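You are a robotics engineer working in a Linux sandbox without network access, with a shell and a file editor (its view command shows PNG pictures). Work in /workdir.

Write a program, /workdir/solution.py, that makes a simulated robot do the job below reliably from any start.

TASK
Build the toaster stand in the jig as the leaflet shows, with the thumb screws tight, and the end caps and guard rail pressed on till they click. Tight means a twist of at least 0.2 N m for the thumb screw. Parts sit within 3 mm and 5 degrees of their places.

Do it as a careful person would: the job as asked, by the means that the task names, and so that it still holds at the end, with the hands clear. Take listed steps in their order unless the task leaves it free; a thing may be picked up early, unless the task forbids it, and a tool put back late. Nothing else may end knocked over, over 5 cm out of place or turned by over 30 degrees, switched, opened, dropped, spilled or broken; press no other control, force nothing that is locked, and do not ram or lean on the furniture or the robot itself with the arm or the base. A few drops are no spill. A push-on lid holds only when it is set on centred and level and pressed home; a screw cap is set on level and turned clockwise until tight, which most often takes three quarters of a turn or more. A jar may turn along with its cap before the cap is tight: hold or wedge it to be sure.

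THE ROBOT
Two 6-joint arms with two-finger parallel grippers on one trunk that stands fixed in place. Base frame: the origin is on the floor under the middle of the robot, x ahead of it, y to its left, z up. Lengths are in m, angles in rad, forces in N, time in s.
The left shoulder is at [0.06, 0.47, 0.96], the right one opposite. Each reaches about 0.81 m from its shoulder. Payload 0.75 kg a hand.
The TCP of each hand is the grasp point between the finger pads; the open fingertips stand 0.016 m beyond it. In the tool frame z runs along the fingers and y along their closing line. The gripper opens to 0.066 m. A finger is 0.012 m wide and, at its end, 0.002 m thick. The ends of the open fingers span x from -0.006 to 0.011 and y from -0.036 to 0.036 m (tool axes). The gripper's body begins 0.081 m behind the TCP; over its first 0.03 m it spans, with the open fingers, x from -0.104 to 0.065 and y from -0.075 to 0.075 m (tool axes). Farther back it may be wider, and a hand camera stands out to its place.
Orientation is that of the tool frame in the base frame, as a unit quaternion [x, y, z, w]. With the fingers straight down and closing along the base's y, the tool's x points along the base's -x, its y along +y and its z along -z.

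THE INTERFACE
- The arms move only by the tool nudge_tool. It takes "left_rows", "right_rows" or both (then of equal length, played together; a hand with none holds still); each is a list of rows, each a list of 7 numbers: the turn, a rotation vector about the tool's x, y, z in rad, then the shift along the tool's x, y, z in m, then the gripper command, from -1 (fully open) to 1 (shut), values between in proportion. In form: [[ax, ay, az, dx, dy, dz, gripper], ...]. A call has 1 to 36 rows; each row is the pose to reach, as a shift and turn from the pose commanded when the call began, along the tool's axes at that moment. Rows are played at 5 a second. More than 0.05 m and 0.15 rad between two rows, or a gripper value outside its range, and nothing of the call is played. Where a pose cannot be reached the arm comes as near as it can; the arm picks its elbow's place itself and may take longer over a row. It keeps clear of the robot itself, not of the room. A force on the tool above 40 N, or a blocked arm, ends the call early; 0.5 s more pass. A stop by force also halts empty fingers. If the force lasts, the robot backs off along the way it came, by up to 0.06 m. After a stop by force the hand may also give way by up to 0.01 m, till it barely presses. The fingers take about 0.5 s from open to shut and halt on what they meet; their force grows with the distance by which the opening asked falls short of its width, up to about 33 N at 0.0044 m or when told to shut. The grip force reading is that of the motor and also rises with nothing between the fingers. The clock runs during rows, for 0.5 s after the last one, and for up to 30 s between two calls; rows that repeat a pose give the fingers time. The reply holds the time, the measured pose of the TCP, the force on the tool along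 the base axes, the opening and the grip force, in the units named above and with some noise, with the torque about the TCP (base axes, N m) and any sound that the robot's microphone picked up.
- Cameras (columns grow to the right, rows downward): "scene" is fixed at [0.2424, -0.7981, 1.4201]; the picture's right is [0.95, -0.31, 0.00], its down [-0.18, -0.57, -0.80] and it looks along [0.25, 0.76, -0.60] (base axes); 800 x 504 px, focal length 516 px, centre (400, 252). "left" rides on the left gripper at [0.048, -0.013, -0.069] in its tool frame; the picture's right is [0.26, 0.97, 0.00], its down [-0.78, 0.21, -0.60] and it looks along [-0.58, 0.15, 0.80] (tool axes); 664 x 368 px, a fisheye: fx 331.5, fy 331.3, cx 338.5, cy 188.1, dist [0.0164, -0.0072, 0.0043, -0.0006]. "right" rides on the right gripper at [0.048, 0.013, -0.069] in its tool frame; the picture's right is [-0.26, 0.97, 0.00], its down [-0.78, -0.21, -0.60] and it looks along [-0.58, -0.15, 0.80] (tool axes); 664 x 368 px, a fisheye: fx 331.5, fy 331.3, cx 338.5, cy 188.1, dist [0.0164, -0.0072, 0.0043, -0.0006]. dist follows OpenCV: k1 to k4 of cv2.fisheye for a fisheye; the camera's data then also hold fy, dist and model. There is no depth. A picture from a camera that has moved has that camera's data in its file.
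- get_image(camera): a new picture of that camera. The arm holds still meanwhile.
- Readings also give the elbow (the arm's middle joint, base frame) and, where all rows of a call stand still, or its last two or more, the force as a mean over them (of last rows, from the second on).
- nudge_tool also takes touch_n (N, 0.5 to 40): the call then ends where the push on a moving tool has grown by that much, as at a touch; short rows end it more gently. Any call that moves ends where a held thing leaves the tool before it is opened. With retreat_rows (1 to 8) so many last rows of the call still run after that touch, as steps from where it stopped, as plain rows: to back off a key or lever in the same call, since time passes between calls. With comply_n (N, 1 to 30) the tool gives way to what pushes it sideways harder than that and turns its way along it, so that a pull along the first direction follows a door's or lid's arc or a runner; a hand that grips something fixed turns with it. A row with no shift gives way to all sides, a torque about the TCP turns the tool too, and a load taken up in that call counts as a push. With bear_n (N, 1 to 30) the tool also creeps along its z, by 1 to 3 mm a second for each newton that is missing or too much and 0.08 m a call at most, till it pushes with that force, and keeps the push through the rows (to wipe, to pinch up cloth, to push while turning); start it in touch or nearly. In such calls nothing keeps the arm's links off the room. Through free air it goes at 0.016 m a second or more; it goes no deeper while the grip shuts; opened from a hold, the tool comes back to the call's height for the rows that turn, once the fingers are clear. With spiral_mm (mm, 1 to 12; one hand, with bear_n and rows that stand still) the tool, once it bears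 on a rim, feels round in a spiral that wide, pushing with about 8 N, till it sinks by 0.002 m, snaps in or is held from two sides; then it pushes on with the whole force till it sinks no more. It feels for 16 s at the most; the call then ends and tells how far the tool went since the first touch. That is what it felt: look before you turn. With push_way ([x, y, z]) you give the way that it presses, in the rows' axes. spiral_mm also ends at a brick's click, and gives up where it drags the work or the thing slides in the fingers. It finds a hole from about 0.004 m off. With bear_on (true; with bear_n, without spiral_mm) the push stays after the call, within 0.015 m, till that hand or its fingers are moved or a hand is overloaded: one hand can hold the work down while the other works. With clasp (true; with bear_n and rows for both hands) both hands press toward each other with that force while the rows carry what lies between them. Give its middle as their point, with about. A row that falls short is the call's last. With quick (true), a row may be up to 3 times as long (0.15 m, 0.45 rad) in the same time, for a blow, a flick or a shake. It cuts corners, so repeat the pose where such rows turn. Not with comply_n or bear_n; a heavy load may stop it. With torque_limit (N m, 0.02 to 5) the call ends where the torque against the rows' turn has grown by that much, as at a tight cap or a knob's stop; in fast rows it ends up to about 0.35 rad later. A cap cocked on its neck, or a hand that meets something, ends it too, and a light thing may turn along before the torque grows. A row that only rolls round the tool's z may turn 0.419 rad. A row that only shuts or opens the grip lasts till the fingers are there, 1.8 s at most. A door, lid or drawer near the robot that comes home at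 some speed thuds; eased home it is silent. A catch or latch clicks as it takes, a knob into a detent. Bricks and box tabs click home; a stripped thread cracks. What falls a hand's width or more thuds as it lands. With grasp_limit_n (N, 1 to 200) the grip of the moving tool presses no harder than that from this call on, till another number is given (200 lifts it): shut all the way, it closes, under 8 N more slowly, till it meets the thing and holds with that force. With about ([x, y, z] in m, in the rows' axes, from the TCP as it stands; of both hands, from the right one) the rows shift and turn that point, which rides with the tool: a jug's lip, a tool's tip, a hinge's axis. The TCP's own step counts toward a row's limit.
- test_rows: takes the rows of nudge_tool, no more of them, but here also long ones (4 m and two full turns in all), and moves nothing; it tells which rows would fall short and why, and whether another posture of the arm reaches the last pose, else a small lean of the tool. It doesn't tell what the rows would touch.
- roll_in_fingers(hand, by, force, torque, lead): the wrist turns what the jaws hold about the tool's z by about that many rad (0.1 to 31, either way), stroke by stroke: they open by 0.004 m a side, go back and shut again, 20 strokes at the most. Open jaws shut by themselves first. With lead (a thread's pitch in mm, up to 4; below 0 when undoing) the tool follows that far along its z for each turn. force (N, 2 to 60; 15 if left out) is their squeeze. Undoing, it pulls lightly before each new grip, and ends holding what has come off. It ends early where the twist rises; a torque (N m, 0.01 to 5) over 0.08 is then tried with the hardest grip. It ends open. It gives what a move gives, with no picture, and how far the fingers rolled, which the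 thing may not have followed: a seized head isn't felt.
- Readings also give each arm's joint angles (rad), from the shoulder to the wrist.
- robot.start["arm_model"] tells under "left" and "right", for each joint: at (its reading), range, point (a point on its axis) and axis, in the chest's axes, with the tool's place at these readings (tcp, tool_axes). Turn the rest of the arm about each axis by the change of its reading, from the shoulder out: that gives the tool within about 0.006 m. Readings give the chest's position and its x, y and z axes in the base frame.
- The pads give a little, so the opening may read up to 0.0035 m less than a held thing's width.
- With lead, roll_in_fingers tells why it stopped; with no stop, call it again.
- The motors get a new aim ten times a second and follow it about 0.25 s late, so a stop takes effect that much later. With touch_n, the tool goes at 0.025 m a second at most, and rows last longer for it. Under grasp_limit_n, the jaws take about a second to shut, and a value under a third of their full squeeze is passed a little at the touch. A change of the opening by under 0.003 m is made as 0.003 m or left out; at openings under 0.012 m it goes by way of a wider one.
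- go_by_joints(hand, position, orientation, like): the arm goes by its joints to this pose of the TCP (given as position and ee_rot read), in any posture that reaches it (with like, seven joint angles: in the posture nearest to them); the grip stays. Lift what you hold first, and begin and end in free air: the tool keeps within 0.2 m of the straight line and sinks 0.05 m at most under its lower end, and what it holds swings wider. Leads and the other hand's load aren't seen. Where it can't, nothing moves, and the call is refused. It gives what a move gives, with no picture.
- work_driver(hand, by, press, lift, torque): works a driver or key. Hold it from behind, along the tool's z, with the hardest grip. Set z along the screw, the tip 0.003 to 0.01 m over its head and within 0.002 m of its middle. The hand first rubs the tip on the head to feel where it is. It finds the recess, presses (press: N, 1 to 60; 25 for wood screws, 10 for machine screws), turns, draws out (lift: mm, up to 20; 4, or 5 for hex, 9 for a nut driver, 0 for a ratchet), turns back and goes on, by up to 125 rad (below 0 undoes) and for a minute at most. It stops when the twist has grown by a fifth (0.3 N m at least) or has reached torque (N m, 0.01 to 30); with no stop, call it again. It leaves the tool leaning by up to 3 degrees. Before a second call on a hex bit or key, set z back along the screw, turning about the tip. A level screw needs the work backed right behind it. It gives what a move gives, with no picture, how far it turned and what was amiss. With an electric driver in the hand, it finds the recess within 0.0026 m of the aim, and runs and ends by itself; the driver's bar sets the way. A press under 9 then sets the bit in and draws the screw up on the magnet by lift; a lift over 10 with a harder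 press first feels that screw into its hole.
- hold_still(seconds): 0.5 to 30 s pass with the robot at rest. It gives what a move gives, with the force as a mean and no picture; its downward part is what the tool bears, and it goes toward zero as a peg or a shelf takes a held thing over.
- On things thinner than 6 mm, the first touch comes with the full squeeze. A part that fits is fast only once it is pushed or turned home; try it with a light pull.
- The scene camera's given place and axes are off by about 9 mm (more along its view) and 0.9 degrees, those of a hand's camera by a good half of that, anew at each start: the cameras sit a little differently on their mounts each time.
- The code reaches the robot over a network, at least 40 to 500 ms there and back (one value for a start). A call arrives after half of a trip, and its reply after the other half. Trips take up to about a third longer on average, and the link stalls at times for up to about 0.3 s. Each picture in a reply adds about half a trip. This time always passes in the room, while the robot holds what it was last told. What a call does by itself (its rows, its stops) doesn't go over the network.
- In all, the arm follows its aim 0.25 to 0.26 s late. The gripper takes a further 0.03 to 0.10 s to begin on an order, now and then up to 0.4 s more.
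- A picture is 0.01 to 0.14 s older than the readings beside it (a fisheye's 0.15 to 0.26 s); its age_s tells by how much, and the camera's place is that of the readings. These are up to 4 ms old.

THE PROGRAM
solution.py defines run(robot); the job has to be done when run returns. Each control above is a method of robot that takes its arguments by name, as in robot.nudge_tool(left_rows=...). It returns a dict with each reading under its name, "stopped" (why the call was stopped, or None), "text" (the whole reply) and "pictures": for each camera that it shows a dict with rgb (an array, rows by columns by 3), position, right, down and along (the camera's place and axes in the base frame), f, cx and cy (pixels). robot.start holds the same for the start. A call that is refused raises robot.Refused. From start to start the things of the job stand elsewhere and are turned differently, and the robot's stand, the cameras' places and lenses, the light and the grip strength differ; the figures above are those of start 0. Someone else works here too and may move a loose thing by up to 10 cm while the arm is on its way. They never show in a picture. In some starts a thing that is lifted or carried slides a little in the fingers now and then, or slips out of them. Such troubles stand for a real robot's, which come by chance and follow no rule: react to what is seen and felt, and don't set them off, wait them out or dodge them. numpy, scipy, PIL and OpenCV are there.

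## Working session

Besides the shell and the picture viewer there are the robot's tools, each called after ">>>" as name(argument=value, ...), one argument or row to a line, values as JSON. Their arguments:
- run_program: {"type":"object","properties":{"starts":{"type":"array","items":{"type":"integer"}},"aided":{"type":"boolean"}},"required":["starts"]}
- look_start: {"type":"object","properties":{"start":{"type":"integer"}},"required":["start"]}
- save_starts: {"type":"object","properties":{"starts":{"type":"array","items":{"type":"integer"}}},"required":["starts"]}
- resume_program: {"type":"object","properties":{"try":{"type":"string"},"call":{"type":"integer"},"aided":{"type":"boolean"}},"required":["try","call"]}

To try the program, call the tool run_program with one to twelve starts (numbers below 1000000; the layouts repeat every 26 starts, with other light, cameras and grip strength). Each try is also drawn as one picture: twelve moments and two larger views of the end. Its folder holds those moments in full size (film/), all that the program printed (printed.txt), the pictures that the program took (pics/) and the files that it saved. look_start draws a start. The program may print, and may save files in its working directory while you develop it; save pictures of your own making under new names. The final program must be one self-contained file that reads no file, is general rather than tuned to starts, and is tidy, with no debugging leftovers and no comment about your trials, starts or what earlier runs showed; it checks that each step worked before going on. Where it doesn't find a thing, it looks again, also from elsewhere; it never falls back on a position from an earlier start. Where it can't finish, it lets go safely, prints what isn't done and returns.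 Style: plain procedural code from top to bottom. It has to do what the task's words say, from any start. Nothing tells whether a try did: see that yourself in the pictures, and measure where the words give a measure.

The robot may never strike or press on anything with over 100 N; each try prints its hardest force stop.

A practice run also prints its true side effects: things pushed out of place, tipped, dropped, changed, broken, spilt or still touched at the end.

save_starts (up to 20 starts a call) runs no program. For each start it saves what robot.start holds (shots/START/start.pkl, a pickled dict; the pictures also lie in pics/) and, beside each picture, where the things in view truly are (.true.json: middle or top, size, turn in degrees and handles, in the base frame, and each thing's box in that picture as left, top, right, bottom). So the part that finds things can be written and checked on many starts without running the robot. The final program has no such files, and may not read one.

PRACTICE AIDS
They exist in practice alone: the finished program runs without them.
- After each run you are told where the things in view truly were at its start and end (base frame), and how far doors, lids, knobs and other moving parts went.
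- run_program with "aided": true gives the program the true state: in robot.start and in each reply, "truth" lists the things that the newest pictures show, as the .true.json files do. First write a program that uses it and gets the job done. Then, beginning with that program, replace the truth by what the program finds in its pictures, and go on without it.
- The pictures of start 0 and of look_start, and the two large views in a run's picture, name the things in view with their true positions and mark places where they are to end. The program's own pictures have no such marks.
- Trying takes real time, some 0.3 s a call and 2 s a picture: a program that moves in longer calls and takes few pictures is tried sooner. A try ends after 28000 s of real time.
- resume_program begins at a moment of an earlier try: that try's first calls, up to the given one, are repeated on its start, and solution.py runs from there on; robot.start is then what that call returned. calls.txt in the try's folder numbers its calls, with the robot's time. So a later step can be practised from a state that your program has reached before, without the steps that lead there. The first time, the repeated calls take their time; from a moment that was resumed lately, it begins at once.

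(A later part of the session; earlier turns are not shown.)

```bash
cd /workdir; cat src/z_job.py src/k_seats.py
```

```text
# ---------------------------------------------------------------- the job

EASY_REACH, FARTHEST_SLIDE = 0.764, 0.043
LARGE = ((("shelf", "frame"), 0.22), (("frame tray", "shelf tray", "small tray"), 0.07), (("brace", "rail"), 0.08))


def first_look():
    """Find the jig in the pictures of the start, or else in new ones; gives it and the pictures."""
    views = [picture_of(camera, world.robot.start) for camera in ("scene", *HANDS)]
    for view in views[1:]:
        measure_fingers(view)
    world.walls = [(shape([box(700, 0, 450, 900, 0, 1000 * TABLE + 230, "plain")]), np.eye(4))]
    for step in range(4):
        if jig_from(views) is not None:
            jig = add_thing("jig", jig_from(views), size_of((0.02, 0.02, 4), (20, 20, 0.1)))
            for view in views:
                take_sockets(view, jig)
            return jig, views
        for arm in world.arms.values():
            views += views_of(arm, (0.55, -0.15 * step * arm.sign, TABLE), 1, 0.35, 0.5, fit=False)
            park(arm)
        views.append(picture_of("scene"))
    raise Trouble("the jig is not to be seen")


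def find_large(jig, views, fresh):
    """Get to know the arms' errors from the jig in fresh pictures, and find the large things in all of them."""
    shown = [take_sockets(view, jig) for view in fresh]
    for view in [fresh[k] for k in np.argsort(shown)[::-1] if shown[k]] + fresh:
        measure_things(view, world.things)
    x, y, _ = jig.pose[:3, 3]
    for kinds, top in LARGE * 2:
        search_in(kinds, views, (0.22, y - 0.62, TABLE + 0.002), (x + 0.17, y + 0.62, TABLE + top), 0.005)


def find_small(jig, views):
    middle = jig.pose[:3, 3]
    search_in(["small tray"], views, middle + (-0.35, -0.25, 0.002), middle + (-0.06, 0.25, 0.07), 0.005)
    for kinds in (("cap", "screw"), ("hook",)):
        search_in(kinds, views, middle + (-0.33, -0.25, 0.002), middle + (-0.06, 0.25, 0.09), 0.0025)


def survey():
    """Look the table over, first from high above, and find the parts and their trays."""
    jig, _ = first_look()
    J, wide, close = jig.pose.copy(), [], []
    leaflet = (shape([box(300, 0, 140, 260, 0, 330, "plain")]), J)
    world.walls = [leaflet, (shape([box(0, 0, 400, 900, 0, 230, "plain")]), J)]
    park(world.arms["left"])
    for _ in range(3):
        fresh = []
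        for arm in reversed(world.arms.values()):
            for spot, count in (((-0.03, 0, 0.02), 2), ((-0.09, -0.36 * arm.sign, 0.06), 3)):
                fresh += views_of(arm, carry(J, spot), count, 0.3, 0.42, wide, 50 * DEG, fit=False)
            park(arm)
        fresh.append(picture_of("scene"))
        wide += fresh
        find_large(jig, wide, fresh)
        if not missing(kind for kinds, _ in LARGE for kind in kinds):
            break
    world.walls = [leaflet, (shape([box(-200, 0, 100, 220, 0, 65, "plain")]), J)]
    for ahead in (-0.2, -0.14):
        for arm in reversed(world.arms.values()):
            close += views_of(arm, carry(J, (ahead, -0.09 * arm.sign, 0.02)), 3, 0.19, 0.26, close, 55 * DEG)
            park(arm)
        find_small(jig, close + wide[:10])
        if not missing(SMALL):
            break
    world.walls = [leaflet]


def seek_round(kind, spot, count):
    """Look round a spot, on the shelf if that is there and on the table, for the missing things of a kind."""
    known, small, views, walls = len(things_of(kind)), kind in SMALL, [], world.walls
    reach, top, pitch = (0.15, 0.09, 0.0025) if small else (0.32, 0.24, 0.005)
    levels = [place(shelf)[2, 3] + 0.004 for shelf in things_of("shelf")
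              if shelf.done and gap_to(np.array([[*spot[:2], place(shelf)[2, 3], 0]]), shelf.form, place(shelf))[0] < 0.01]
    for level in (*levels, TABLE):
        target = np.array([*spot[:2], level + 0.02])
        if not small:
            world.walls = walls + [(shape([box(0, 0, 220, 220, -20, 1000 * np.ptp(FORMS[kind].corners[:, 2]), "plain")]), pose(target))]
        for arm in sorted(world.arms.values(), key=lambda arm: norm(arm.shoulder - target)):
            if len(views) < count and not arm.held:
                if not other_arm(arm).held:
                    park(other_arm(arm))
                views += views_of(arm, target, count - len(views), *((0.15, 0.25) if small else (0.3, 0.45)), views, 30 * DEG)
        world.walls = walls
        for view in views: snap(view)  #D
        if views:
            search_in([kind], views, target - (reach, reach, 0.018), target + (reach, reach, top), pitch)
        if len(things_of(kind)) > known:
            return True
        count += 3
    return False


def seek(kind, count=31):
    """Look at so many spots for a missing thing: where such things were lost or seemed to be, then all over the table."""
    J, spots = place(things_of("jig")[0]), []
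    hints = world.lost[::-1] + sorted(world.hints, key=lambda hint: -hint.merit)
    for hint in (middle_of(FORMS[kind], hint.pose) for hint in hints if hint.kind == kind):
        if len(spots) < 3 and all(norm(hint - spot) > 0.05 for spot in spots):
            spots.append(hint)
    first, world.hints = spots[0] if spots else carry(J, (-0.15, 0, 0)), []
    steps = itertools.product((-0.26, -0.14, 0.04, 0.22), np.arange(-3, 4) * 0.16) if kind in SMALL else [(-0.05, y) for y in (-0.35, 0, 0.35)]
    spots += sorted((carry(J, (x, y, 0)) for x, y in steps), key=lambda spot: norm((spot - first)[:2]))
    return any(seek_round(kind, spot, 4 if k < 3 else 3) for k, spot in enumerate(spots[:count]))


def mount(plan):
    """Set the held part into a seat and leave it there; it stays for good unless it is only lodged."""
    arm, seat, turns, clicks = plan.last.arm, plan.to.seat, plan.to.turns, world.clicks
    thing = arm.held
    set_in(arm, seat, turns)
    for_good = plan.way == "direct" or seat.kind == "cap" and world.clicks > clicks
    if for_good and seat.kind == "screw":
        start_thread(arm, seat)
    clicked = for_good and seat.kind in ("cap", "rail") and (world.clicks > clicks or press(arm, carry(arm.pose, PADS), (8, 14, 20, 26, 32)))
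    if seat.kind == "rail" and not clicked and has_gone_astray(arm, seat, turns):
        lift_off(arm, seat, turns)
        raise Trouble("it has slid off its bushes")
    glide(arm, arm.pose, free=False)
    let_go(arm, arm.width + 2 * plan.last.margin, seat.base)
    seat.fast = clicked
    if clicked:
        set_place(thing, goal_of(seat, turns), slack_of(thing, goal_of(seat, turns), 0.7), seat.base)
    elif not seen_in(arm, thing, seat, turns):
        raise Trouble("it is not in its seat")
    thing.lodged = True
    if for_good:
        note_seated(thing, seat, turns)


def note_seated(thing, seat, turns):
    seat.thing, seat.turns, seat.fast, thing.done = thing, turns, seat.fast or seat.kind not in RESTING, True
    attach(thing, seat.base)


def lies_astray(thing):
    """Whether a loose part lies where the stand would bar the way to it: by the jig, or behind the small tray's floor."""
    middle = middle_of(thing.form, place(thing))
    if thing.kind == "brace":
        return thing.parent is None and (abs(carry(inverse(things_of("jig")[0].pose), middle)[:2]) < (0.17, 0.205)).all()
    spots = [carry(inverse(tray.pose), middle) / MM for tray in things_of("small tray")]
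    return any(x > 88 or x > 55 and abs(y) > 178 for x, y, _ in spots)


def next_move(kind, seats, shunned):
    """The part that is easiest to move on, and the plan for it; a tight plan only if need be."""
    things = [arm.held for arm in world.arms.values() if arm.held]
    things = things or [each for each in things_of(kind) if not each.done and (seats or lies_astray(each))]
    for world.boldness in (0, 0, 1, 2, 2):
        plans = [(plan_for(each, seats, shunned), each) for each in things]
        if any(plan for plan, _ in plans):
            return min([(plan, each) for plan, each in plans if plan], key=lambda pair: pair[0].cost)
    return None, None


def take_leg(thing, plan):
    if plan.way == "draw":
        draw_forth(thing, plan.first)
    elif plan.way == "rake":
        rake(thing, plan)
    elif not in_hand(thing):
        pick_up(thing, plan.first)
    elif plan.way == "hand over":
        pass_over(thing, plan)
    elif plan.to.seat:
        mount(plan)
    else:
        put_down(plan.first.arm, plan.to.pose, plan.last.margin)


def move_parts(kind, seats):
    """Get one more part into one of these seats, or with no seats all stray parts onto their tray; False if none is seated."""
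    shunned, troubles, lost = [], 0, len(world.lost)
    for _ in range(60):
        mark_point(kind)  #D
        plan, holders = None, [arm for arm in world.arms.values() if arm.held]
        try:
            if len(world.lost) > lost and not holders:
                seek_round(kind, middle_of(FORMS[kind], world.lost[-1].pose), 4)
                lost = len(world.lost)
            for thing, goal in itertools.product(things_of(kind), ways_into(seats)):
                if not thing.done and not in_hand(thing) and misfit(goal.seat, place(thing)) < 1:
                    note_seated(thing, goal.seat, min(ways_into([goal.seat]), key=lambda way: norm(way.pose - place(thing))).turns)
                    return True
            plan, thing = next_move(kind, seats, shunned)
            trace("PLAN", *((thing.name, plan_text(thing, plan), world.boldness) if plan else ["none"]))  #D
            if plan:
                take_leg(thing, plan)
                if thing.done:
                    return True
            elif holders:
                set_aside(holders[0])
                raise Trouble("it cannot be set in as it is held")
            elif missing([kind]) and seek(kind, 31 if seats else 7):
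                lost = len(world.lost)
            else:
                break
        except Trouble as trouble:
            print(f"{seats[0].name if len(seats) == 1 else kind}: {trouble}")
            trace("TROUBLE", trouble)  #D
            troubles += 1
            if plan and (not holders or plan.way == "hand over"):
                shunned.append(plan.last if holders else plan.first)
            if troubles > 13:
                break
    return False


def try_thrice(name, action, *arguments):
    """Do something, up to three times if it goes wrong; False if it never works."""
    for _ in range(3):
        try:
            mark_point(action.__name__)  #D
            action(*arguments)
            return True
        except Trouble as trouble:
            print(f"{name}: {trouble}")
            trace("TROUBLE", trouble)  #D
    return False


def fasten(seat):
    return seat.fast or try_thrice(seat.name, tighten if seat.kind == "screw" else press_on_top, seat)


def draw_shelf():
    if missing(["shelf"]) and not seek("shelf"):
        raise Trouble("it is not to be seen")
    shelf = things_of("shelf")[0]
    for world.boldness in range(3):
        plan = drawing_plan(shelf, [place(shelf), drawn_forth(place(shelf))])
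        if plan:
            trace("PLAN", plan_text(shelf, plan), world.boldness)  #D
            return draw_forth(shelf, plan.first)


def clear_the_way():
    """Move what the stand would bar the way to: the shelf is drawn forth, stray parts go back onto their trays."""
    try_thrice("shelf", draw_shelf)
    for kind in ("brace", *SMALL):
        move_parts(kind, [])


def bring_within_reach(bearable, most):
    """If a post is beyond easy reach by more than is bearable, the nearer arm draws the jig toward itself, at most so far."""
    def way_from(point, arm):
        return (true_shoulder(arm) - point) * (1, 1, 0)

    jig, arms = things_of("jig")[0], list(world.arms.values())
    far = max(carry(jig.pose, SOCKETS), key=lambda point: min(norm(way_from(point, arm)) for arm in arms))
    arm = min(arms, key=lambda arm: norm(way_from(jig.pose[:3, 3], arm)))
    socket = np.array([-POST_X, -arm.sign * FRAME_Y, 30]) * MM
    if min(norm(way_from(far, each)) for each in arms) > EASY_REACH + bearable:
        way = unit(unit(way_from(far, arm)) + unit(jig.pose[:3, :3] @ socket * (1, 1, 0)))
        length = min(1.1 * (norm(way_from(far, arm)) - EASY_REACH), most)
        try_thrice("jig", slide_jig, socket, carry(jig.pose, socket) + length * way)


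def build():
    """Take the steps of the leaflet in their order, as far as they succeed."""
    for kind in DEPTHS:
        if not any(seat.kind == kind for seat in world.seats):
            world.seats += seats_for(kind)
            if kind == "cap":
                bring_within_reach(0.012, FARTHEST_SLIDE)
        seats = [seat for seat in world.seats if seat.kind == kind]
        for _ in seats:
            free = [seat for seat in seats if not seat.thing]
            if free and not move_parts(kind, free if kind == "hook" else free[:1]):
                return False
            if not all(fasten(seat) for seat in seats if seat.thing):
                return False
    return True


def inspect():
    """Look the finished stand over; a seat whose part is not in it counts as free again."""
    shelf, views = mounted("shelf")[0], []
    for arm in world.arms.values():
        views += views_of(arm, carry(place(shelf), (POCKET_X * MM, -0.05 * arm.sign, 0)), 1, 0.2, 0.3, lowest=20 * DEG)
        park(arm)
    for seat in [seat for seat in world.seats if seat.kind == "hook"]:
        thing = seat.thing
        if not any(shows(view, thing) and view.fits[thing.name][0] > 0.68 for view in views):
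            arm = min(world.arms.values(), key=lambda arm: norm(arm.shoulder - place(thing)[:3, 3]))
            if not seen_in(arm, thing, seat, seat.turns):
                seat.thing, seat.fast, thing.done = None, False, False
    return all(seat.thing for seat in world.seats)


def stand_clear():
    for arm in world.arms.values():
        try:
            if arm.held:
                set_aside(arm)
            park(arm)
        except Trouble as trouble:
            print(f"{arm.name} hand: {trouble}")


def report():
    undone = [seat.name + (" (not fast)" if seat.thing else "") for seat in world.seats if not (seat.thing and seat.fast)]
    undone += [f"{kind} step" for kind in DEPTHS if not any(seat.kind == kind for seat in world.seats)]
    print("Not done: " + ", ".join(undone) if undone else "The toaster stand is built.")


def run(robot):
    set_up(robot)
    try:
        survey()
        clear_the_way()
        for _ in range(3):
            bring_within_reach(0.09, 0.07)
            if build() and inspect():
                break
    except Trouble as trouble:
        print(trouble)
    stand_clear()
    report()


# ---------------------------------------------------------------- where the parts belong

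# For each kind: how deep it sinks from first touch to its seat, and the points of it that have to find their holes.
DEPTHS = {"frame": 0.036, "brace": 0.018, "shelf": 0.035, "screw": 0.012, "cap": 0.01, "rail": 0.014, "hook": 0.0165}
TIPS = {"frame": [(x * POST_X, 0, 0) for x in SIDES], "brace": [(x * 120, 0, -7.5) for x in SIDES],
        "shelf": [(0, y * FRAME_Y, 0) for y in SIDES], "screw": [(0, 0, -12)], "cap": oblong(0, 0, 8, 8, 0),
        "rail": [(x * BUSH_Y, 0, 0) for x in SIDES], "hook": oblong(0, 0, 2.7, 5.1, -16.5)}
HOOK_POINTS = np.array([(-14, 0, 7), (-13, 0, -12), (-21, 0, -42), (-31, 0, -25)]) * MM
RESTING = {"screw": 0.006, "cap": 0.001, "rail": 0.001}
TURNS = {"brace": 2, "rail": 2, "cap": 4, "screw": 24}


def tips_of(kind):
    return np.multiply(TIPS[kind], MM)


def ends_of(kind, T):
    """For each tip of a long part at a pose, some points from there upward."""
    return [tip + np.outer((0.003, 0.015, 0.03), Z) for tip in carry(T, tips_of(kind))]


def seat(kind, name, base, at, yaw=0):
    """A place for a part on a base thing, in mm and degrees."""
    return Record(kind=kind, name=name, base=base, pose=pose(np.multiply(at, MM), turn(yaw * DEG * Z)), thing=None, pins=None,
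                  turns=0, fast=False, turned=0.0, rest=RESTING.get(kind, 0.0) * ("tray" not in base.kind))


def mounted(kind):
    return [each.thing for each in world.seats if each.kind == kind and each.thing]


def seats_for(kind):
    """The places of one step of the leaflet, the farthest from the robot first."""
    jig, names = things_of("jig")[0], {-1: "right", 1: "left"}
    if kind == "frame":
        return [seat(kind, f"{names[y]} side frame", jig, (0, y * FRAME_Y, 12), 90 + 90 * y) for y in (1, -1)]
    frames = sorted(mounted("frame"), key=lambda frame: place(frame)[1, 3])
    if kind == "brace":
        seats = [seat(kind, f"{name} cross brace", jig, (x, 0, 68.5), 90) for name, x in zip(("back", "middle", "front"), BRACE_X)]
        for each, x in zip(seats, BRACE_X):
            each.pins = [(frames[0], (x, 20, 56.5)), (frames[1], (-x, 20, 56.5))]
        return seats
    if kind == "shelf":
        seats = [seat(kind, "shelf", jig, (0, 0, 182))]
        seats[0].pins = [(frame, (0, 0, 170)) for frame in frames]
        return seats
    corners = [(x, y, f"{row} {names[y]}") for x, row in ((1, "back"), (-1, "front")) for y in SIDES]
    if kind == "cap":
        return [seat(kind, name + " end cap", frames[y > 0], (-y * x * POST_X, 0, 195)) for x, y, name in corners]
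    shelf = mounted("shelf")[0]
    if kind == "screw":
        return [seat(kind, name + " thumb screw", shelf, (x * SCREW_X, y * FRAME_Y, 4)) for x, y, name in corners]
    if kind == "rail":
        return [seat(kind, "guard rail", shelf, (BUSH_X, 0, 4), 90)]
    return [seat(kind, f"hook {k + 3}", shelf, (POCKET_X, k * POCKET_PITCH, 18)) for k in range(-2, 3)]


def goal_of(seat, turns=0):
    """The pose of a part in its seat; a part that spans the frames goes by where their pins truly are."""
    T = place(seat.base) @ seat.pose
    if seat.pins:
        a, b = (carry(place(frame), np.multiply(point, MM)) for frame, point in seat.pins)
        T = turned(pose((a + b) / 2, T[:3, :3]), np.cross(place(seat.base)[:3, 1], unit(b - a)))
    return T @ pose(R=turn(2 * np.pi * turns / TURNS.get(seat.kind, 1) * Z))


def ways_into(seats, cost=0.0):
    return [Record(pose=goal_of(seat, turns), seat=seat, turns=turns, cost=cost)
            for seat in seats for turns in range(TURNS.get(seat.kind, 1))]


def lodgings_for(thing, seats):
    """Other free places in which a part can be left standing, to be taken anew."""
    kind = thing.kind
    if thing.lodged or kind not in ("brace", *SMALL):
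        return []
    places = [each for each in world.seats if each.kind == kind and not any(each is wanted for wanted in seats)]
    if kind in ("screw", "hook"):
        places += [seat(kind, "place in the tray", tray, at) for tray in things_of("small tray") for at in TRAY_PLACES[kind][2]]
    others = [(other.form, place(other)) for other in world.things if other.kind in (kind, *SMALL) and other is not thing]
    return ways_into([each for each in places if gaps_to(placed_balls(goal_of(each), thing.form.balls), others).min() > 5 * MM], 0.5)


def plan_for(thing, seats, shunned=()):
    if thing.kind == "screw" and not in_hand(thing):
        thing.pose = thing.pose @ pose(R=turn(np.arctan2(-place(thing)[2, 0], place(thing)[2, 1]) * Z))
    goals = ways_into(seats) or stations_for(thing)
    plan = goals and plan_move(thing, goals, lodgings_for(thing, seats), shunned)
    if not plan and thing.kind == "shelf" and world.boldness > 1 and not in_hand(thing):
        return drawing_plan(thing, [place(thing), drawn_forth(place(thing))])
    return plan
```

```bash
cd /workdir; cat src/j_grasp.py
```

```text
# ---------------------------------------------------------------- choosing grips

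MARGINS, LEAST_MARGIN = (0.009, 0.005), 0.0028
BACK_OFF = 0.04
PICK_LIFTS = {"frame": 0.04, "brace": 0.035, "shelf": 0.04, "screw": 0.035, "cap": 0.03, "rail": 0.04, "hook": 0.035}
GRIPS = {}


def pinches(centre, closing, approach, width, tilts, depths, cost=0.0):
    """Grips across a place of a thing (mm), leaning by each tilt about the closing line, either way round."""
    found = []
    for tilt, side, depth in itertools.product(tilts, SIDES, depths):
        R = axes_from(turn(closing * tilt * DEG) @ approach, side * closing)
        found.append((pose((centre - R @ (3, 0, depth)) * MM, R), width * MM, cost + 0.012 * max(depth - 6, 0) ** 2))
    return found


def pinches_of(kind):
    fan, half, ring = range(-90, 91, 10), range(-60, 61, 15), range(-180, 180, 10)
    if kind == "jig":
        return [pinches((-POST_X, y * FRAME_Y, z), axis, -Z, 28, fan, [6, 10]) for y in SIDES for z in (32, 39) for axis in (X, Y)]
    if kind == "frame":
        top = [pinches((x, 0, 162.5), Y, -Z, 15, fan, [3]) for x in range(-60, 61, 15)]
        return top + [pinches((x, 0, 162.5), Z, y * Y, 15, half, [3], 0.5) for x in (-65, -22, 22, 65) for y in SIDES]
    if kind == "brace":
        flat = [pinches((x, 0, 0), Y, -Z, 15, np.arange(-60, 61, 7.5), [6, 10]) for x in range(-60, 61, 10)]
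        corners = [pinches((x, 0, 0), turn(X * roll * DEG) @ Y, turn(X * roll * DEG) @ -Z, 21.1, range(-40, 41, 10), [4, 7],
                           0.8 + (x / 60) ** 2) for x in range(-80, 81, 20) for roll in (-50, -41, 41, 50)]
        return flat + corners + [pinches((x, 0, 5), Y, -Z, 15, [0], [13], 2.0) for x in (-20, 0, 20)]
    if kind == "shelf":
        tilts = (*range(-25, 26, 5), -60, -45, -35, 35, 45, 60)
        pocket = [pinches((-97.3, 0, z), X, -Z, 14.6, tilts, [9], 0.15 * (z - 13)) for z in (13, 14, 15)]
        return pocket + [pinches((-91, y, 9), Z, X, 18, half, [-8]) for y in (-38, -32, -25, 25, 32, 38)]
    if kind == "rail":
        return [pinches((x, 0, 61), turn(X * roll * DEG) @ Y, turn(X * roll * DEG) @ -Z, 6, half, [6, 14],
                        0.4 * (abs(roll) < 40) + (x / 80) ** 2) for x in range(-60, 61, 30) for roll in range(-90, 91, 15)]
    if kind == "screw":
        knob = [pinches((0, 0, 21), turn(Z * a * DEG) @ X, -Z, 25.2, ring, [6, 10]) for a in range(0, 180, 15)]
        brim = [pinches((10.5 * np.cos(a), 10.5 * np.sin(a), 21), Z, -np.array([np.cos(a), np.sin(a), 0]), 12, [0], [14.5], 1.2)
                for a in np.arange(0, 360, 10) * DEG]
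        return knob + brim + [pinches((0, 0, 7), axis, -Z, 14, ring, [10], 1.5) for axis in (X, Y)]
    if kind == "cap":
        sides = [pinches((0, 0, 10), axis, -Z, 21.8, ring, [8, 11]) for axis in (X, Y)]
        corners = [pinches((0, 0, z), turn(Z * a * DEG) @ X, -Z, 30.4, range(-85, 86, 5), [7, 11], 0.8 + 0.05 * (z + abs(a % 90 - 45)))
                   for a in (35, 45, 55, 125, 135, 145) for z in (10, 14)]
        return sides + corners + [pinches((0, 0, 9), Z, X, 18, range(0, 360, 15), [9], 1.0)]
    head = [pinches((-5, 0, z), axis, -Z, width, ring, [9, 11, 13], 0.15 * (z - 7)) for axis, width in ((X, 19.2), (Y, 13.8)) for z in (7, 9)]
    shank = [pinches((-11, 0, -25), turn(Z * a * DEG) @ X, -Z, 3, range(0, 360, 20), [13], 1.5) for a in range(0, 180, 30)]
    ends = [pinches((x, y, -1.75), Z, X, 29.5, ring, [12], 0.7 - 0.1 * x + 0.1 * abs(y)) for x in (0, -3) for y in (-2.5, 0, 2.5)]
    brink = [pinches((-5, 0, z), X, side * Y, 19.2, range(-40, 41, 10), [17.5], 0.5) for side in SIDES for z in (5, 8)]
    return head + shank + ends + brink + [pinches((-17, 0, -38), Y, Z, 3, range(0, 360, 15), [9], 1.0)]


def grips_of(kind):
    """The poses of the tool on a thing, in the thing's axes, with their widths and how little each is liked."""
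    if kind not in GRIPS:
        tools, widths, costs = map(np.array, zip(*itertools.chain(*pinches_of(kind))))
        clear = np.ones(len(tools), bool)
        for arm, back in itertools.product(world.arms.values(), (0, 0.012, 0.025)):
            balls = hand_at(arm, backed(tools, back), widths + 2 * MARGINS[-1])
            clear &= gap_to(balls.reshape(-1, 4), FORMS[kind], np.eye(4)).reshape(len(tools), -1).min(1) > 1.5 * MM
        GRIPS[kind] = Record(tools=tools[clear], widths=widths[clear], costs=costs[clear])
    return GRIPS[kind]


def backed(T, distance):
    return T @ pose((0, 0, -distance))


def raised(T, height):
    return pose(height * Z) @ T


def drawn_forth(T):
    """The shelf's pose when it has been drawn toward the robot and away from the frame beside it."""
    ahead = carry(inverse(things_of("jig")[0].pose), T[:3, 3])[0]
    return T @ pose((0.018, -np.clip(ahead + 0.121, 0.04, 0.06) * np.sign(T[0, 1]), 0))


def tipping(T):
    """The shelf's poses as the side with the pockets is raised about the other, and then all of it."""
    starts = [T @ pose((-0.018 * min(1, k / 5), 0, 0)) for k in range(17)]
    poses = [turned(start, 4 * k * DEG * T[:3, 1], carry(start, (0.085, 0, 0))) for k, start in enumerate(starts)]
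    return np.array(poses + [raised(poses[-1], 0.04)])


def hand_at(arm, tools, openings):
    """The balls of a hand for many poses, each with its own opening."""
    balls = placed_balls(tools, hand_balls(arm, 0))
    sides = np.repeat([0.5, -0.5, 0], [len(FINGER_BALLS), len(FINGER_BALLS), len(body_balls(1))])
    balls[..., :3] += sides[:, None] * (tools[:, :3, 1] * openings[:, None])[:, None]
    return balls


def reach_cost(arm, mass, *stages):
    """How hard it is for an arm to take a load through poses that lie near each other; infinite if it can't."""
    q = joints_for(arm, np.array(stages), true_shoulder(arm)) - arm.errors[OFFSETS]
    room = leeway(q).min(0)
    cost = 0.6 * ramp(room, 0.3, 0) ** 2 + 1.2 * ramp(q[0, ..., 2], 1.2, 0.42) ** 2 + 0.5 * ramp(q[0, ..., 4], 0.6, 0.15)
    usable = (room > 0.04 - 0.025 * world.boldness) & (np.ptp(q, axis=0).max(-1) < 1) & (q[0, ..., 2] > least_bend(mass))
    return np.where(usable, cost + ramp(q[0, ..., 2] - least_bend(mass), 0.4, 0) ** 2, np.inf)


def way_cost(thing, a, b):
    """How long the way between joint angles is; on a very long one the shelf would be rolled over."""
    return (0.5 + 8 * thing.mass) * joint_span(a, b) + 20 * (thing.kind == "shelf") * ramp(np.abs(a - b).max(-1), 2.3, 3)


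def room_cost(arm, tools, widths, lift, placed):
    """How tight it is for the hand to get to these poses and lift from them, and the margin to open the fingers by."""
    def gap(chosen, poses, openings):
        return np.concatenate([room_gap(hand_at(arm, poses[part], openings[part]), placed)
                               for part in np.array_split(chosen, len(chosen) // 300 + 1)]) + 0.8 * MM * world.boldness

    margins = np.array(MARGINS + (LEAST_MARGIN,) * (world.boldness > 0))
    gaps, free = np.full((len(margins), len(tools)), -1.0), np.arange(len(tools))
    for k in reversed(range(len(margins))):
        gaps[k, free] = gap(free, tools, widths + 2 * margins[k])
        free = free[gaps[k, free] > 0]
    free = np.nonzero(gaps[-1] > 0)[0]
    if len(free):
        links = chain(arm, joints_for(arm, tools[free], true_shoulder(arm)), true_shoulder(arm))
        others = [room_gap(link_balls(links), placed) - 8 * MM]
        others += [gap(free, backed(tools, back), widths + 2 * margins[-1]) for back in (0.012, 0.025, BACK_OFF)]
        others += [gap(free, raised(tools, share * lift), widths) for share in (0, 0.5, 1)]
        gaps[:, free] = np.minimum(gaps[:, free], np.min(others, 0))
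    costs = np.where(gaps > 0.3 * MM, 2.5 * ramp(gaps, 7 * MM, 0) ** 2 + 0.3 * ramp(gaps, 0.025, 0), np.inf)
    costs += np.array([0, 0.3, 1.8])[:len(margins), None]
    return costs.min(0), margins[costs.argmin(0)]


def costs_at(arm, thing, grips, poses, lift, chosen=None, load=None):
    """For each pose of a thing and each grip, how hard it is to take it or leave it there, and the fingers' margin."""
    poses = np.array(poses)[:, None]
    tools = poses @ grips.tools
    costs = reach_cost(arm, thing.mass if load is None else load, tools, raised(tools, lift), backed(tools, BACK_OFF))
    costs += weight_cost(thing, poses, grips.tools)
    if chosen is not None:
        costs[:, ~chosen] = np.inf
    margins, (i, k) = np.zeros(costs.shape), np.nonzero(costs < 9)
    if len(i):
        keys = np.round(np.column_stack([tools[i, k, :3].reshape(-1, 12), grips.widths[k]]) * 2000 + 0.123)
        _, first, same = np.unique(keys, axis=0, return_index=True, return_inverse=True)
        yielding = [other for other in world.things if world.boldness > 1 and other.kind in SMALL and not other.done]
        room, margin = room_cost(arm, tools[i, k][first], grips.widths[k][first], lift, obstacles([thing, *yielding]))
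        margins[i, k] = margin[same]
        costs[i, k] += room[same]
    return np.where(margins > 0, costs, np.inf), margins


def lies_loose(thing):
    """Whether it is a small thing that does not stand in a hole."""
    places = usual_places(thing.kind) if thing.kind in ("screw", "hook") else []
    return thing.kind in SMALL and not thing.lodged and all(apart_from(place(thing), T) > 4 * MM for T in places)


def costs_of_taking(arm, thing, grips):
    """For each grip, how hard it is to take a thing from where it rests, the fingers' margin and the joints after it."""
    T, lift = place(thing), 0.003 if thing.kind == "shelf" or lies_loose(thing) else PICK_LIFTS[thing.kind]
    (costs,), (margins,) = costs_at(arm, thing, grips, [T], lift, load=min(thing.mass, 0.2))
    if thing.kind == "brace" and not thing.lodged:
        costs[grips.widths > 16 * MM] = np.inf
    if thing.kind == "shelf":
        tools, T = tipping(T)[:, None] @ grips.tools, tipping(T)[-1]
        costs += reach_cost(arm, 0.2, tools[:-1], tools[1:]).max(0) + reach_cost(arm, thing.mass, tools[-1]) - 1
        gaps = np.min([room_gap(hand_at(arm, each, grips.widths), obstacles([thing])) for each in tools[2::2]], 0)
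        costs += np.where(grips.widths < 16 * MM, 9 * ramp(gaps, 0.008, 0), np.inf)
    return Record(costs=costs + grips.costs, margins=margins, q=readings_for(arm, T @ grips.tools))


def costs_of_leaving(arm, thing, grips, goals, lift, chosen=None):
    """For each grip, how hard it is to leave a thing at the easiest of some goals, that goal, the margin and the joints."""
    poses = np.array([goal.pose for goal in goals])
    costs, margins = costs_at(arm, thing, grips, poses, lift, chosen)
    costs += [[goal.cost] for goal in goals]
    if thing.kind == "shelf":
        costs[:, grips.widths < 16 * MM] = np.inf
    best = costs.argmin(0)
    return Record(costs=costs.min(0), goals=[goals[k] for k in best], margins=margins[best, np.arange(len(best))],
                  q=readings_for(arm, poses[best] @ grips.tools))


def grip_of(arm, grips, k, margin):
    return Record(arm=arm, tool=grips.tools[k], width=grips.widths[k], cost=grips.costs[k], margin=margin)


def cheapest(plans):
    return min((plan for plan in plans if plan and np.isfinite(plan.cost)), key=lambda plan: plan.cost, default=None)


def drawing_plan(thing, poses, chosen=None):
    """The easiest grip by which to draw a thing through some poses without lifting it, or None."""
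    grips, plans = grips_of(thing.kind), []
    for arm in world.arms.values():
        costs, margins = costs_at(arm, thing, grips, poses, 0.006, chosen, load=0.2)
        total = costs.sum(0) + grips.costs
        grip = grip_of(arm, grips, total.argmin(), margins[:, total.argmin()].min())
        plans.append(Record(way="draw", cost=total.min(), first=grip, last=grip, to=Record(pose=poses[-1])))
    return cheapest(plans)


def raking_plan(thing):
    """The easiest way to drag a thing out of a nook under the tips of the shut fingers, or None."""
    T, placed, plans = place(thing), obstacles([thing]), []
    middle = carry(T, (-0.005, 0, 0.0065)) if thing.kind == "hook" else middle_of(thing.form, T)
    top, balls = np.append(middle[:2], carry(T, thing.form.corners)[:, 2].max()), placed_balls(raised(T, 2 * MM), thing.form.balls)
    shifts = 0.03 * spin(np.arange(24) * np.pi / 12, 2)[:, :, 0]
    moving = balls + np.pad(shifts, ((0, 0), (0, 1)))[:, None, None] * np.linspace(0.25, 1, 4)[:, None, None]
    probes = np.pad((top + shifts)[:, None] + np.outer((0.005, 0.02, 0.035, 0.05), Z), ((0, 0), (0, 0), (0, 1)))
    merits = gaps_to(probes.reshape(-1, 4), placed).reshape(len(shifts), -1).mean(1) + 2 * np.minimum(room_gap(moving, placed), 0).sum(1)
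    shift = shifts[np.argmax(merits - np.maximum(place(things_of("jig")[0])[0, 3] - 0.25 - (top + shifts)[:, 0], 0))]
    tools = [pose(top, turn(a * DEG * Z) @ turn(tilt * DEG * axis) @ turn(np.pi * Y)) @ pose((-0.004, 0, -0.016))
             for a in range(0, 360, 15) for tilt in range(-50, 51, 10) for axis in (X, Y)]
    for arm in world.arms.values():
        touching = np.array(tools)
        tips = hand_at(arm, touching, np.zeros(len(tools)))
        touching[:, :3, 3] += top - tips[np.arange(len(tools)), (tips[..., 2] - tips[..., 3]).argmin(1), :3] + MM * Z
        ends = pose(shift) @ touching
        costs = reach_cost(arm, 0, touching, ends, backed(touching, BACK_OFF)) + RANDOM.random(len(tools)) + touching[:, 2, 2]
        for poses in (touching, ends):
            costs += room_cost(arm, poses, np.full(len(tools), -2 * LEAST_MARGIN), 0.005, placed)[0]
        grip = Record(arm=arm, tool=inverse(T) @ touching[costs.argmin()], margin=0)
        plans.append(Record(way="rake", cost=20 + costs.min(), first=grip, last=grip, to=Record(pose=shifted(T, shift))))
    return cheapest(plans)


def some_of(costs, count):
    """A mixed choice of the cheaper grips, as a mask."""
    chosen = np.zeros(len(costs), bool)
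    chosen[np.argsort(costs - RANDOM.gumbel(size=len(costs)))[:count]] = True
    return chosen & np.isfinite(costs)


def hands_apart(giver, taker, grips, a, b):
    """For pairs of grips on one thing, how near the two hands come to each other."""
    sets = []
    for arm, chosen in ((giver, a), (taker, b)):
        openings = grips.widths[chosen] + 2 * MARGINS[-1]
        balls = hand_at(arm, grips.tools[chosen], openings - MARGINS[-1])[:, ::2]
        sets.append((balls, hand_at(arm, backed(grips.tools[chosen], 0.015), openings)[:, 1::2]))
    ours, theirs = (np.concatenate(pair, 1).astype(np.float32) for pair in sets)
    flat = theirs.reshape(-1, 4)
    return np.array([((cdist(flat[:, :3], balls[:, :3]) - balls[:, 3]).min(1) - flat[:, 3]).reshape(len(b), -1).min(1)
                     for balls in ours])


def hand_over_plan(thing, grips, giver, start, end):
    """The cheapest way to pass a thing to the other hand: its cost, both grips' numbers and the pose in the air."""
    taker = other_arm(giver)
    a, b = (np.nonzero(some_of(each.costs, 45 if thing.mass < HEAVY else 14))[0] for each in (start, end))
    if not len(a) or not len(b):
        return np.inf, None, None, None
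    gaps = hands_apart(giver, taker, grips, a, b)
    pairs = start.costs[a, None] + end.costs[b] + np.where(gaps > 3 * MM, 2 * ramp(gaps, 0.025, 0) ** 2, np.inf)
    count = min(5000, 1200000 // pairs.size, 60000 // len(a))
    poses = np.tile(np.eye(4), (count, 1, 1, 1))
    if thing.kind == "shelf":
        yaws, leans, rolls = RANDOM.uniform((25, 60, -10), (120, 90, 10), (count, 3)).T * DEG
        poses[:, 0, :3, :3] = spin(-giver.sign * yaws, 2) @ spin(leans, 1) @ spin(rolls, 2)
        poses[:, 0, :3, 3] = RANDOM.uniform((0.24, -0.08, 0.98), (0.38, 0.08, 1.2), (count, 3))
    else:
        leans = Rotation.from_rotvec(RANDOM.normal(size=(count, 3)) * (1, 1, 0) * (0.8 if thing.mass < 0.08 else 0.1))
        poses[:, 0, :3, :3] = spin(RANDOM.uniform(-np.pi, np.pi, count), 2) @ leans.as_matrix()
        poses[:, 0, :3, 3] = RANDOM.uniform((0.3, -0.15, 0.9), (0.52, 0.15, 1.15), (count, 3))
    poses[:, 0, :3, 3] -= poses[:, 0, :3, :3] @ grips.tools[a, :3, 3].mean(0)
    poses = poses[room_gap(placed_balls(poses[:, 0], thing.form.balls), obstacles([thing])) > 0.03]
    ours, theirs = (reach_cost(arm, min(thing.mass, 0.42), poses @ tools, backed(poses @ tools, BACK_OFF))
                    + care * weight_cost(thing, poses, tools) + way_cost(thing, readings_for(arm, poses @ tools), q)
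                    for arm, tools, q, care in ((giver, grips.tools[a], start.q[a], 3 + 30 * (thing.kind == "shelf")),
                                                (taker, grips.tools[b], end.q[b], 3)))
    total = pairs + ours[:, :, None] + theirs[:, None] + 2 * poses[:, :, 2, 3, None] - 2
    for h, i, k in zip(*np.unravel_index(np.argsort(total, None)[:300:3], total.shape)):
        if np.isfinite(total[h, i, k]):
            balls = [arm_balls(arm, true_links(arm, readings_for(arm, poses[h, 0] @ grips.tools[n])), 0.03)
                     for arm, n in ((giver, a[i]), (taker, b[k]))]
            forearms = min(ball_gap(balls[0][-6:], balls[1]), ball_gap(balls[1][-6:], balls[0]))
            if min(forearms, room_gap(np.vstack(balls), obstacles([thing]))) > 0.025:
                return total[h, i, k], a[i], b[k], poses[h, 0]
    return np.inf, None, None, None


def floor_spots():
    """Points on the small tray's floor and on the mounted shelf, where a small thing can be laid."""
    grids = {"small tray": ((8, 24, 40), range(-145, 146, 29), [8.4]), "shelf": ((-55, -25, 5), range(-96, 97, 32), [4])}
    floors = things_of("small tray") + mounted("shelf")
    return [spot for floor in floors for spot in carry(place(floor), np.multiply(list(itertools.product(*grids[floor.kind])), MM))]


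def laid_at(thing, spots, turns):
    """Poses of a thing, turned so, with its middle over these spots and its lowest point on them; and the room round it."""
    corners = thing.form.corners @ np.swapaxes(turns, 1, 2)
    poses = np.tile(np.eye(4), (len(spots), 1, 1))
    poses[:, :3, :3], poses[:, :3, 3] = turns, spots - (corners.min(1) + np.ptp(corners, axis=1) * (0.5, 0.5, 0))
    above, beside = (room_gap(placed_balls(raised(poses, height), thing.form.balls), obstacles([thing])) for height in (0.012, 0.004))
    return poses, above, beside


def stations_for(thing):
    """Free poses in which a brace can be laid on its tray, or a small thing on a floor, to be taken anew."""
    others = [(other.form, place(other)) for other in world.things if other.kind == thing.kind and not in_hand(other)]
    rests = {"cap": [np.eye(3), turn(np.pi / 2 * X), turn(-np.pi / 2 * X), turn(np.pi / 2 * Y), turn(-np.pi / 2 * Y)],
             "hook": RESTS["hook"][1:], "screw": [turn(69 * DEG * axis) for axis in (X, Y, -X, -Y)]}.get(thing.kind)
    poses, spots = [], np.array(floor_spots())
    if thing.kind == "brace" and not thing.lodged:
        poses = [T @ pose(R=turn(yaw * Z)) for T in usual_places("brace") for yaw in (0, np.pi)]
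    elif rests and len(spots):
        turns = spin(RANDOM.uniform(0, 2 * np.pi, 700), 2) @ np.array(rests)[RANDOM.integers(len(rests), size=700)]
        poses, above, beside = laid_at(thing, spots[RANDOM.integers(len(spots), size=700)], turns)
        poses = poses[(above > 9 * MM) & (beside > 2 * MM)][:130]
    return [Record(pose=T, seat=None, cost=2.0 * thing.moves + 3 * (thing.kind == "hook" and T[2, 2] < -0.9)) for T in poses
            if not others or room_gap(placed_balls(T, thing.form.balls), others) > 8 * MM]


def stops_on_the_way(thing, grips, stops, ends):
    """Those of some resting places from which a thing goes most easily to its goal, with the cost of that."""
    poses = [stop.pose for stop in stops]
    onward = np.min([(costs_at(arm, thing, grips, poses, 0.03, some_of(ends[arm.name].costs, 25))[0] + ends[arm.name].costs).min(1)
                     for arm in world.arms.values()], 0)
    return [Record(**{**vars(stops[k]), "pose": raised(stops[k].pose, drop), "cost": stops[k].cost + onward[k] + 250 * drop})
            for k in np.argsort(onward)[:40] if np.isfinite(onward[k])
            for drop in ((0, 0.003, 0.007) if in_hand(thing) and not stops[k].seat else (0,))]


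def plan_move(thing, goals, lodgings, shunned):
    """The next leg of the easiest way of a thing to one of its goals, or None: two grips and what lies between."""
    grips, arms, holder = grips_of(thing.kind), list(world.arms.values()), in_hand(thing)
    if holder:
        grips = joined(Record(tools=inverse(thing.pose)[None], widths=[holder.width], costs=[holder.grip_cost]), grips)
    starts, ends, plans = {}, {}, []
    for arm in arms:
        if holder:
            costs = np.where((np.arange(len(grips.costs)) == 0) & (arm is holder), grips.costs, np.inf)
            starts[arm.name] = Record(costs=costs, margins=np.full(len(costs), MARGINS[-1]), q=np.tile(arm.q, (len(costs), 1)))
        else:
            starts[arm.name] = costs_of_taking(arm, thing, grips)
        ends[arm.name] = costs_of_leaving(arm, thing, grips, goals, DEPTHS[thing.kind] + 0.012)
        ends[arm.name].costs += 2 * grips.costs
        for grip in shunned:
            if grip.arm is arm and arm is not holder:
                (ends if holder else starts)[arm.name].costs += 2 * ramp(abs(grips.tools - grip.tool).max((1, 2)), 0.6, 0)
    if not any(np.isfinite(end.costs).any() for end in ends.values()):
        return None
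    if not any(np.isfinite(start.costs).any() for start in starts.values()):
        return raking_plan(thing) if world.boldness and thing.raked < 3 and thing.kind in (*SMALL, "brace") else None

    def carrying(way, arm, end, more):
        start = starts[arm.name]
        total = start.costs + end.costs + way_cost(thing, start.q, end.q) + more
        k = total.argmin()
        return Record(way=way, cost=total[k], first=grip_of(arm, grips, k, start.margins[k]),
                      last=grip_of(arm, grips, k, end.margins[k]), to=end.goals[k])

    def handing(arm, end):
        cost, a, b, T = hand_over_plan(thing, grips, arm, starts[arm.name], end)
        if T is not None:
            return Record(way="hand over", cost=cost + (3 if thing.kind in SMALL else 1.5), to=Record(pose=T),
                          first=grip_of(arm, grips, a, starts[arm.name].margins[a]), last=grip_of(other_arm(arm), grips, b, end.margins[b]))

    def good_enough():
        return cheapest(plans) and cheapest(plans).cost < 3 + 2 * bool(holder)

    plans += [carrying("direct", arm, ends[arm.name], -grips.costs) for arm in arms]
    if not good_enough():
        plans += [handing(arm, ends[other_arm(arm).name]) for arm in arms]
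    stops = [] if good_enough() or not goals[0].seat else stations_for(thing) + lodgings
    stops = stops and stops_on_the_way(thing, grips, stops, ends)
    if stops:
        plans += [carrying("stop", arm, costs_of_leaving(arm, thing, grips, stops, 0.03, some_of(starts[arm.name].costs, 40)), 0)
                  for arm in arms]
    if stops and not cheapest(plans):
        chosen = some_of(grips.costs, 250)
        plans += [handing(arm, costs_of_leaving(other_arm(arm), thing, grips, stops[:20], 0.03, chosen)) for arm in arms]
    if world.boldness and not holder and thing.kind in SMALL:
        anyhow = {name: Record(**vars(start), goals=goals[:1] * len(grips.costs)) for name, start in starts.items()}
        plans += [carrying("set aside", arm, anyhow[arm.name], 15) for arm in arms]
    return cheapest(plans)
```

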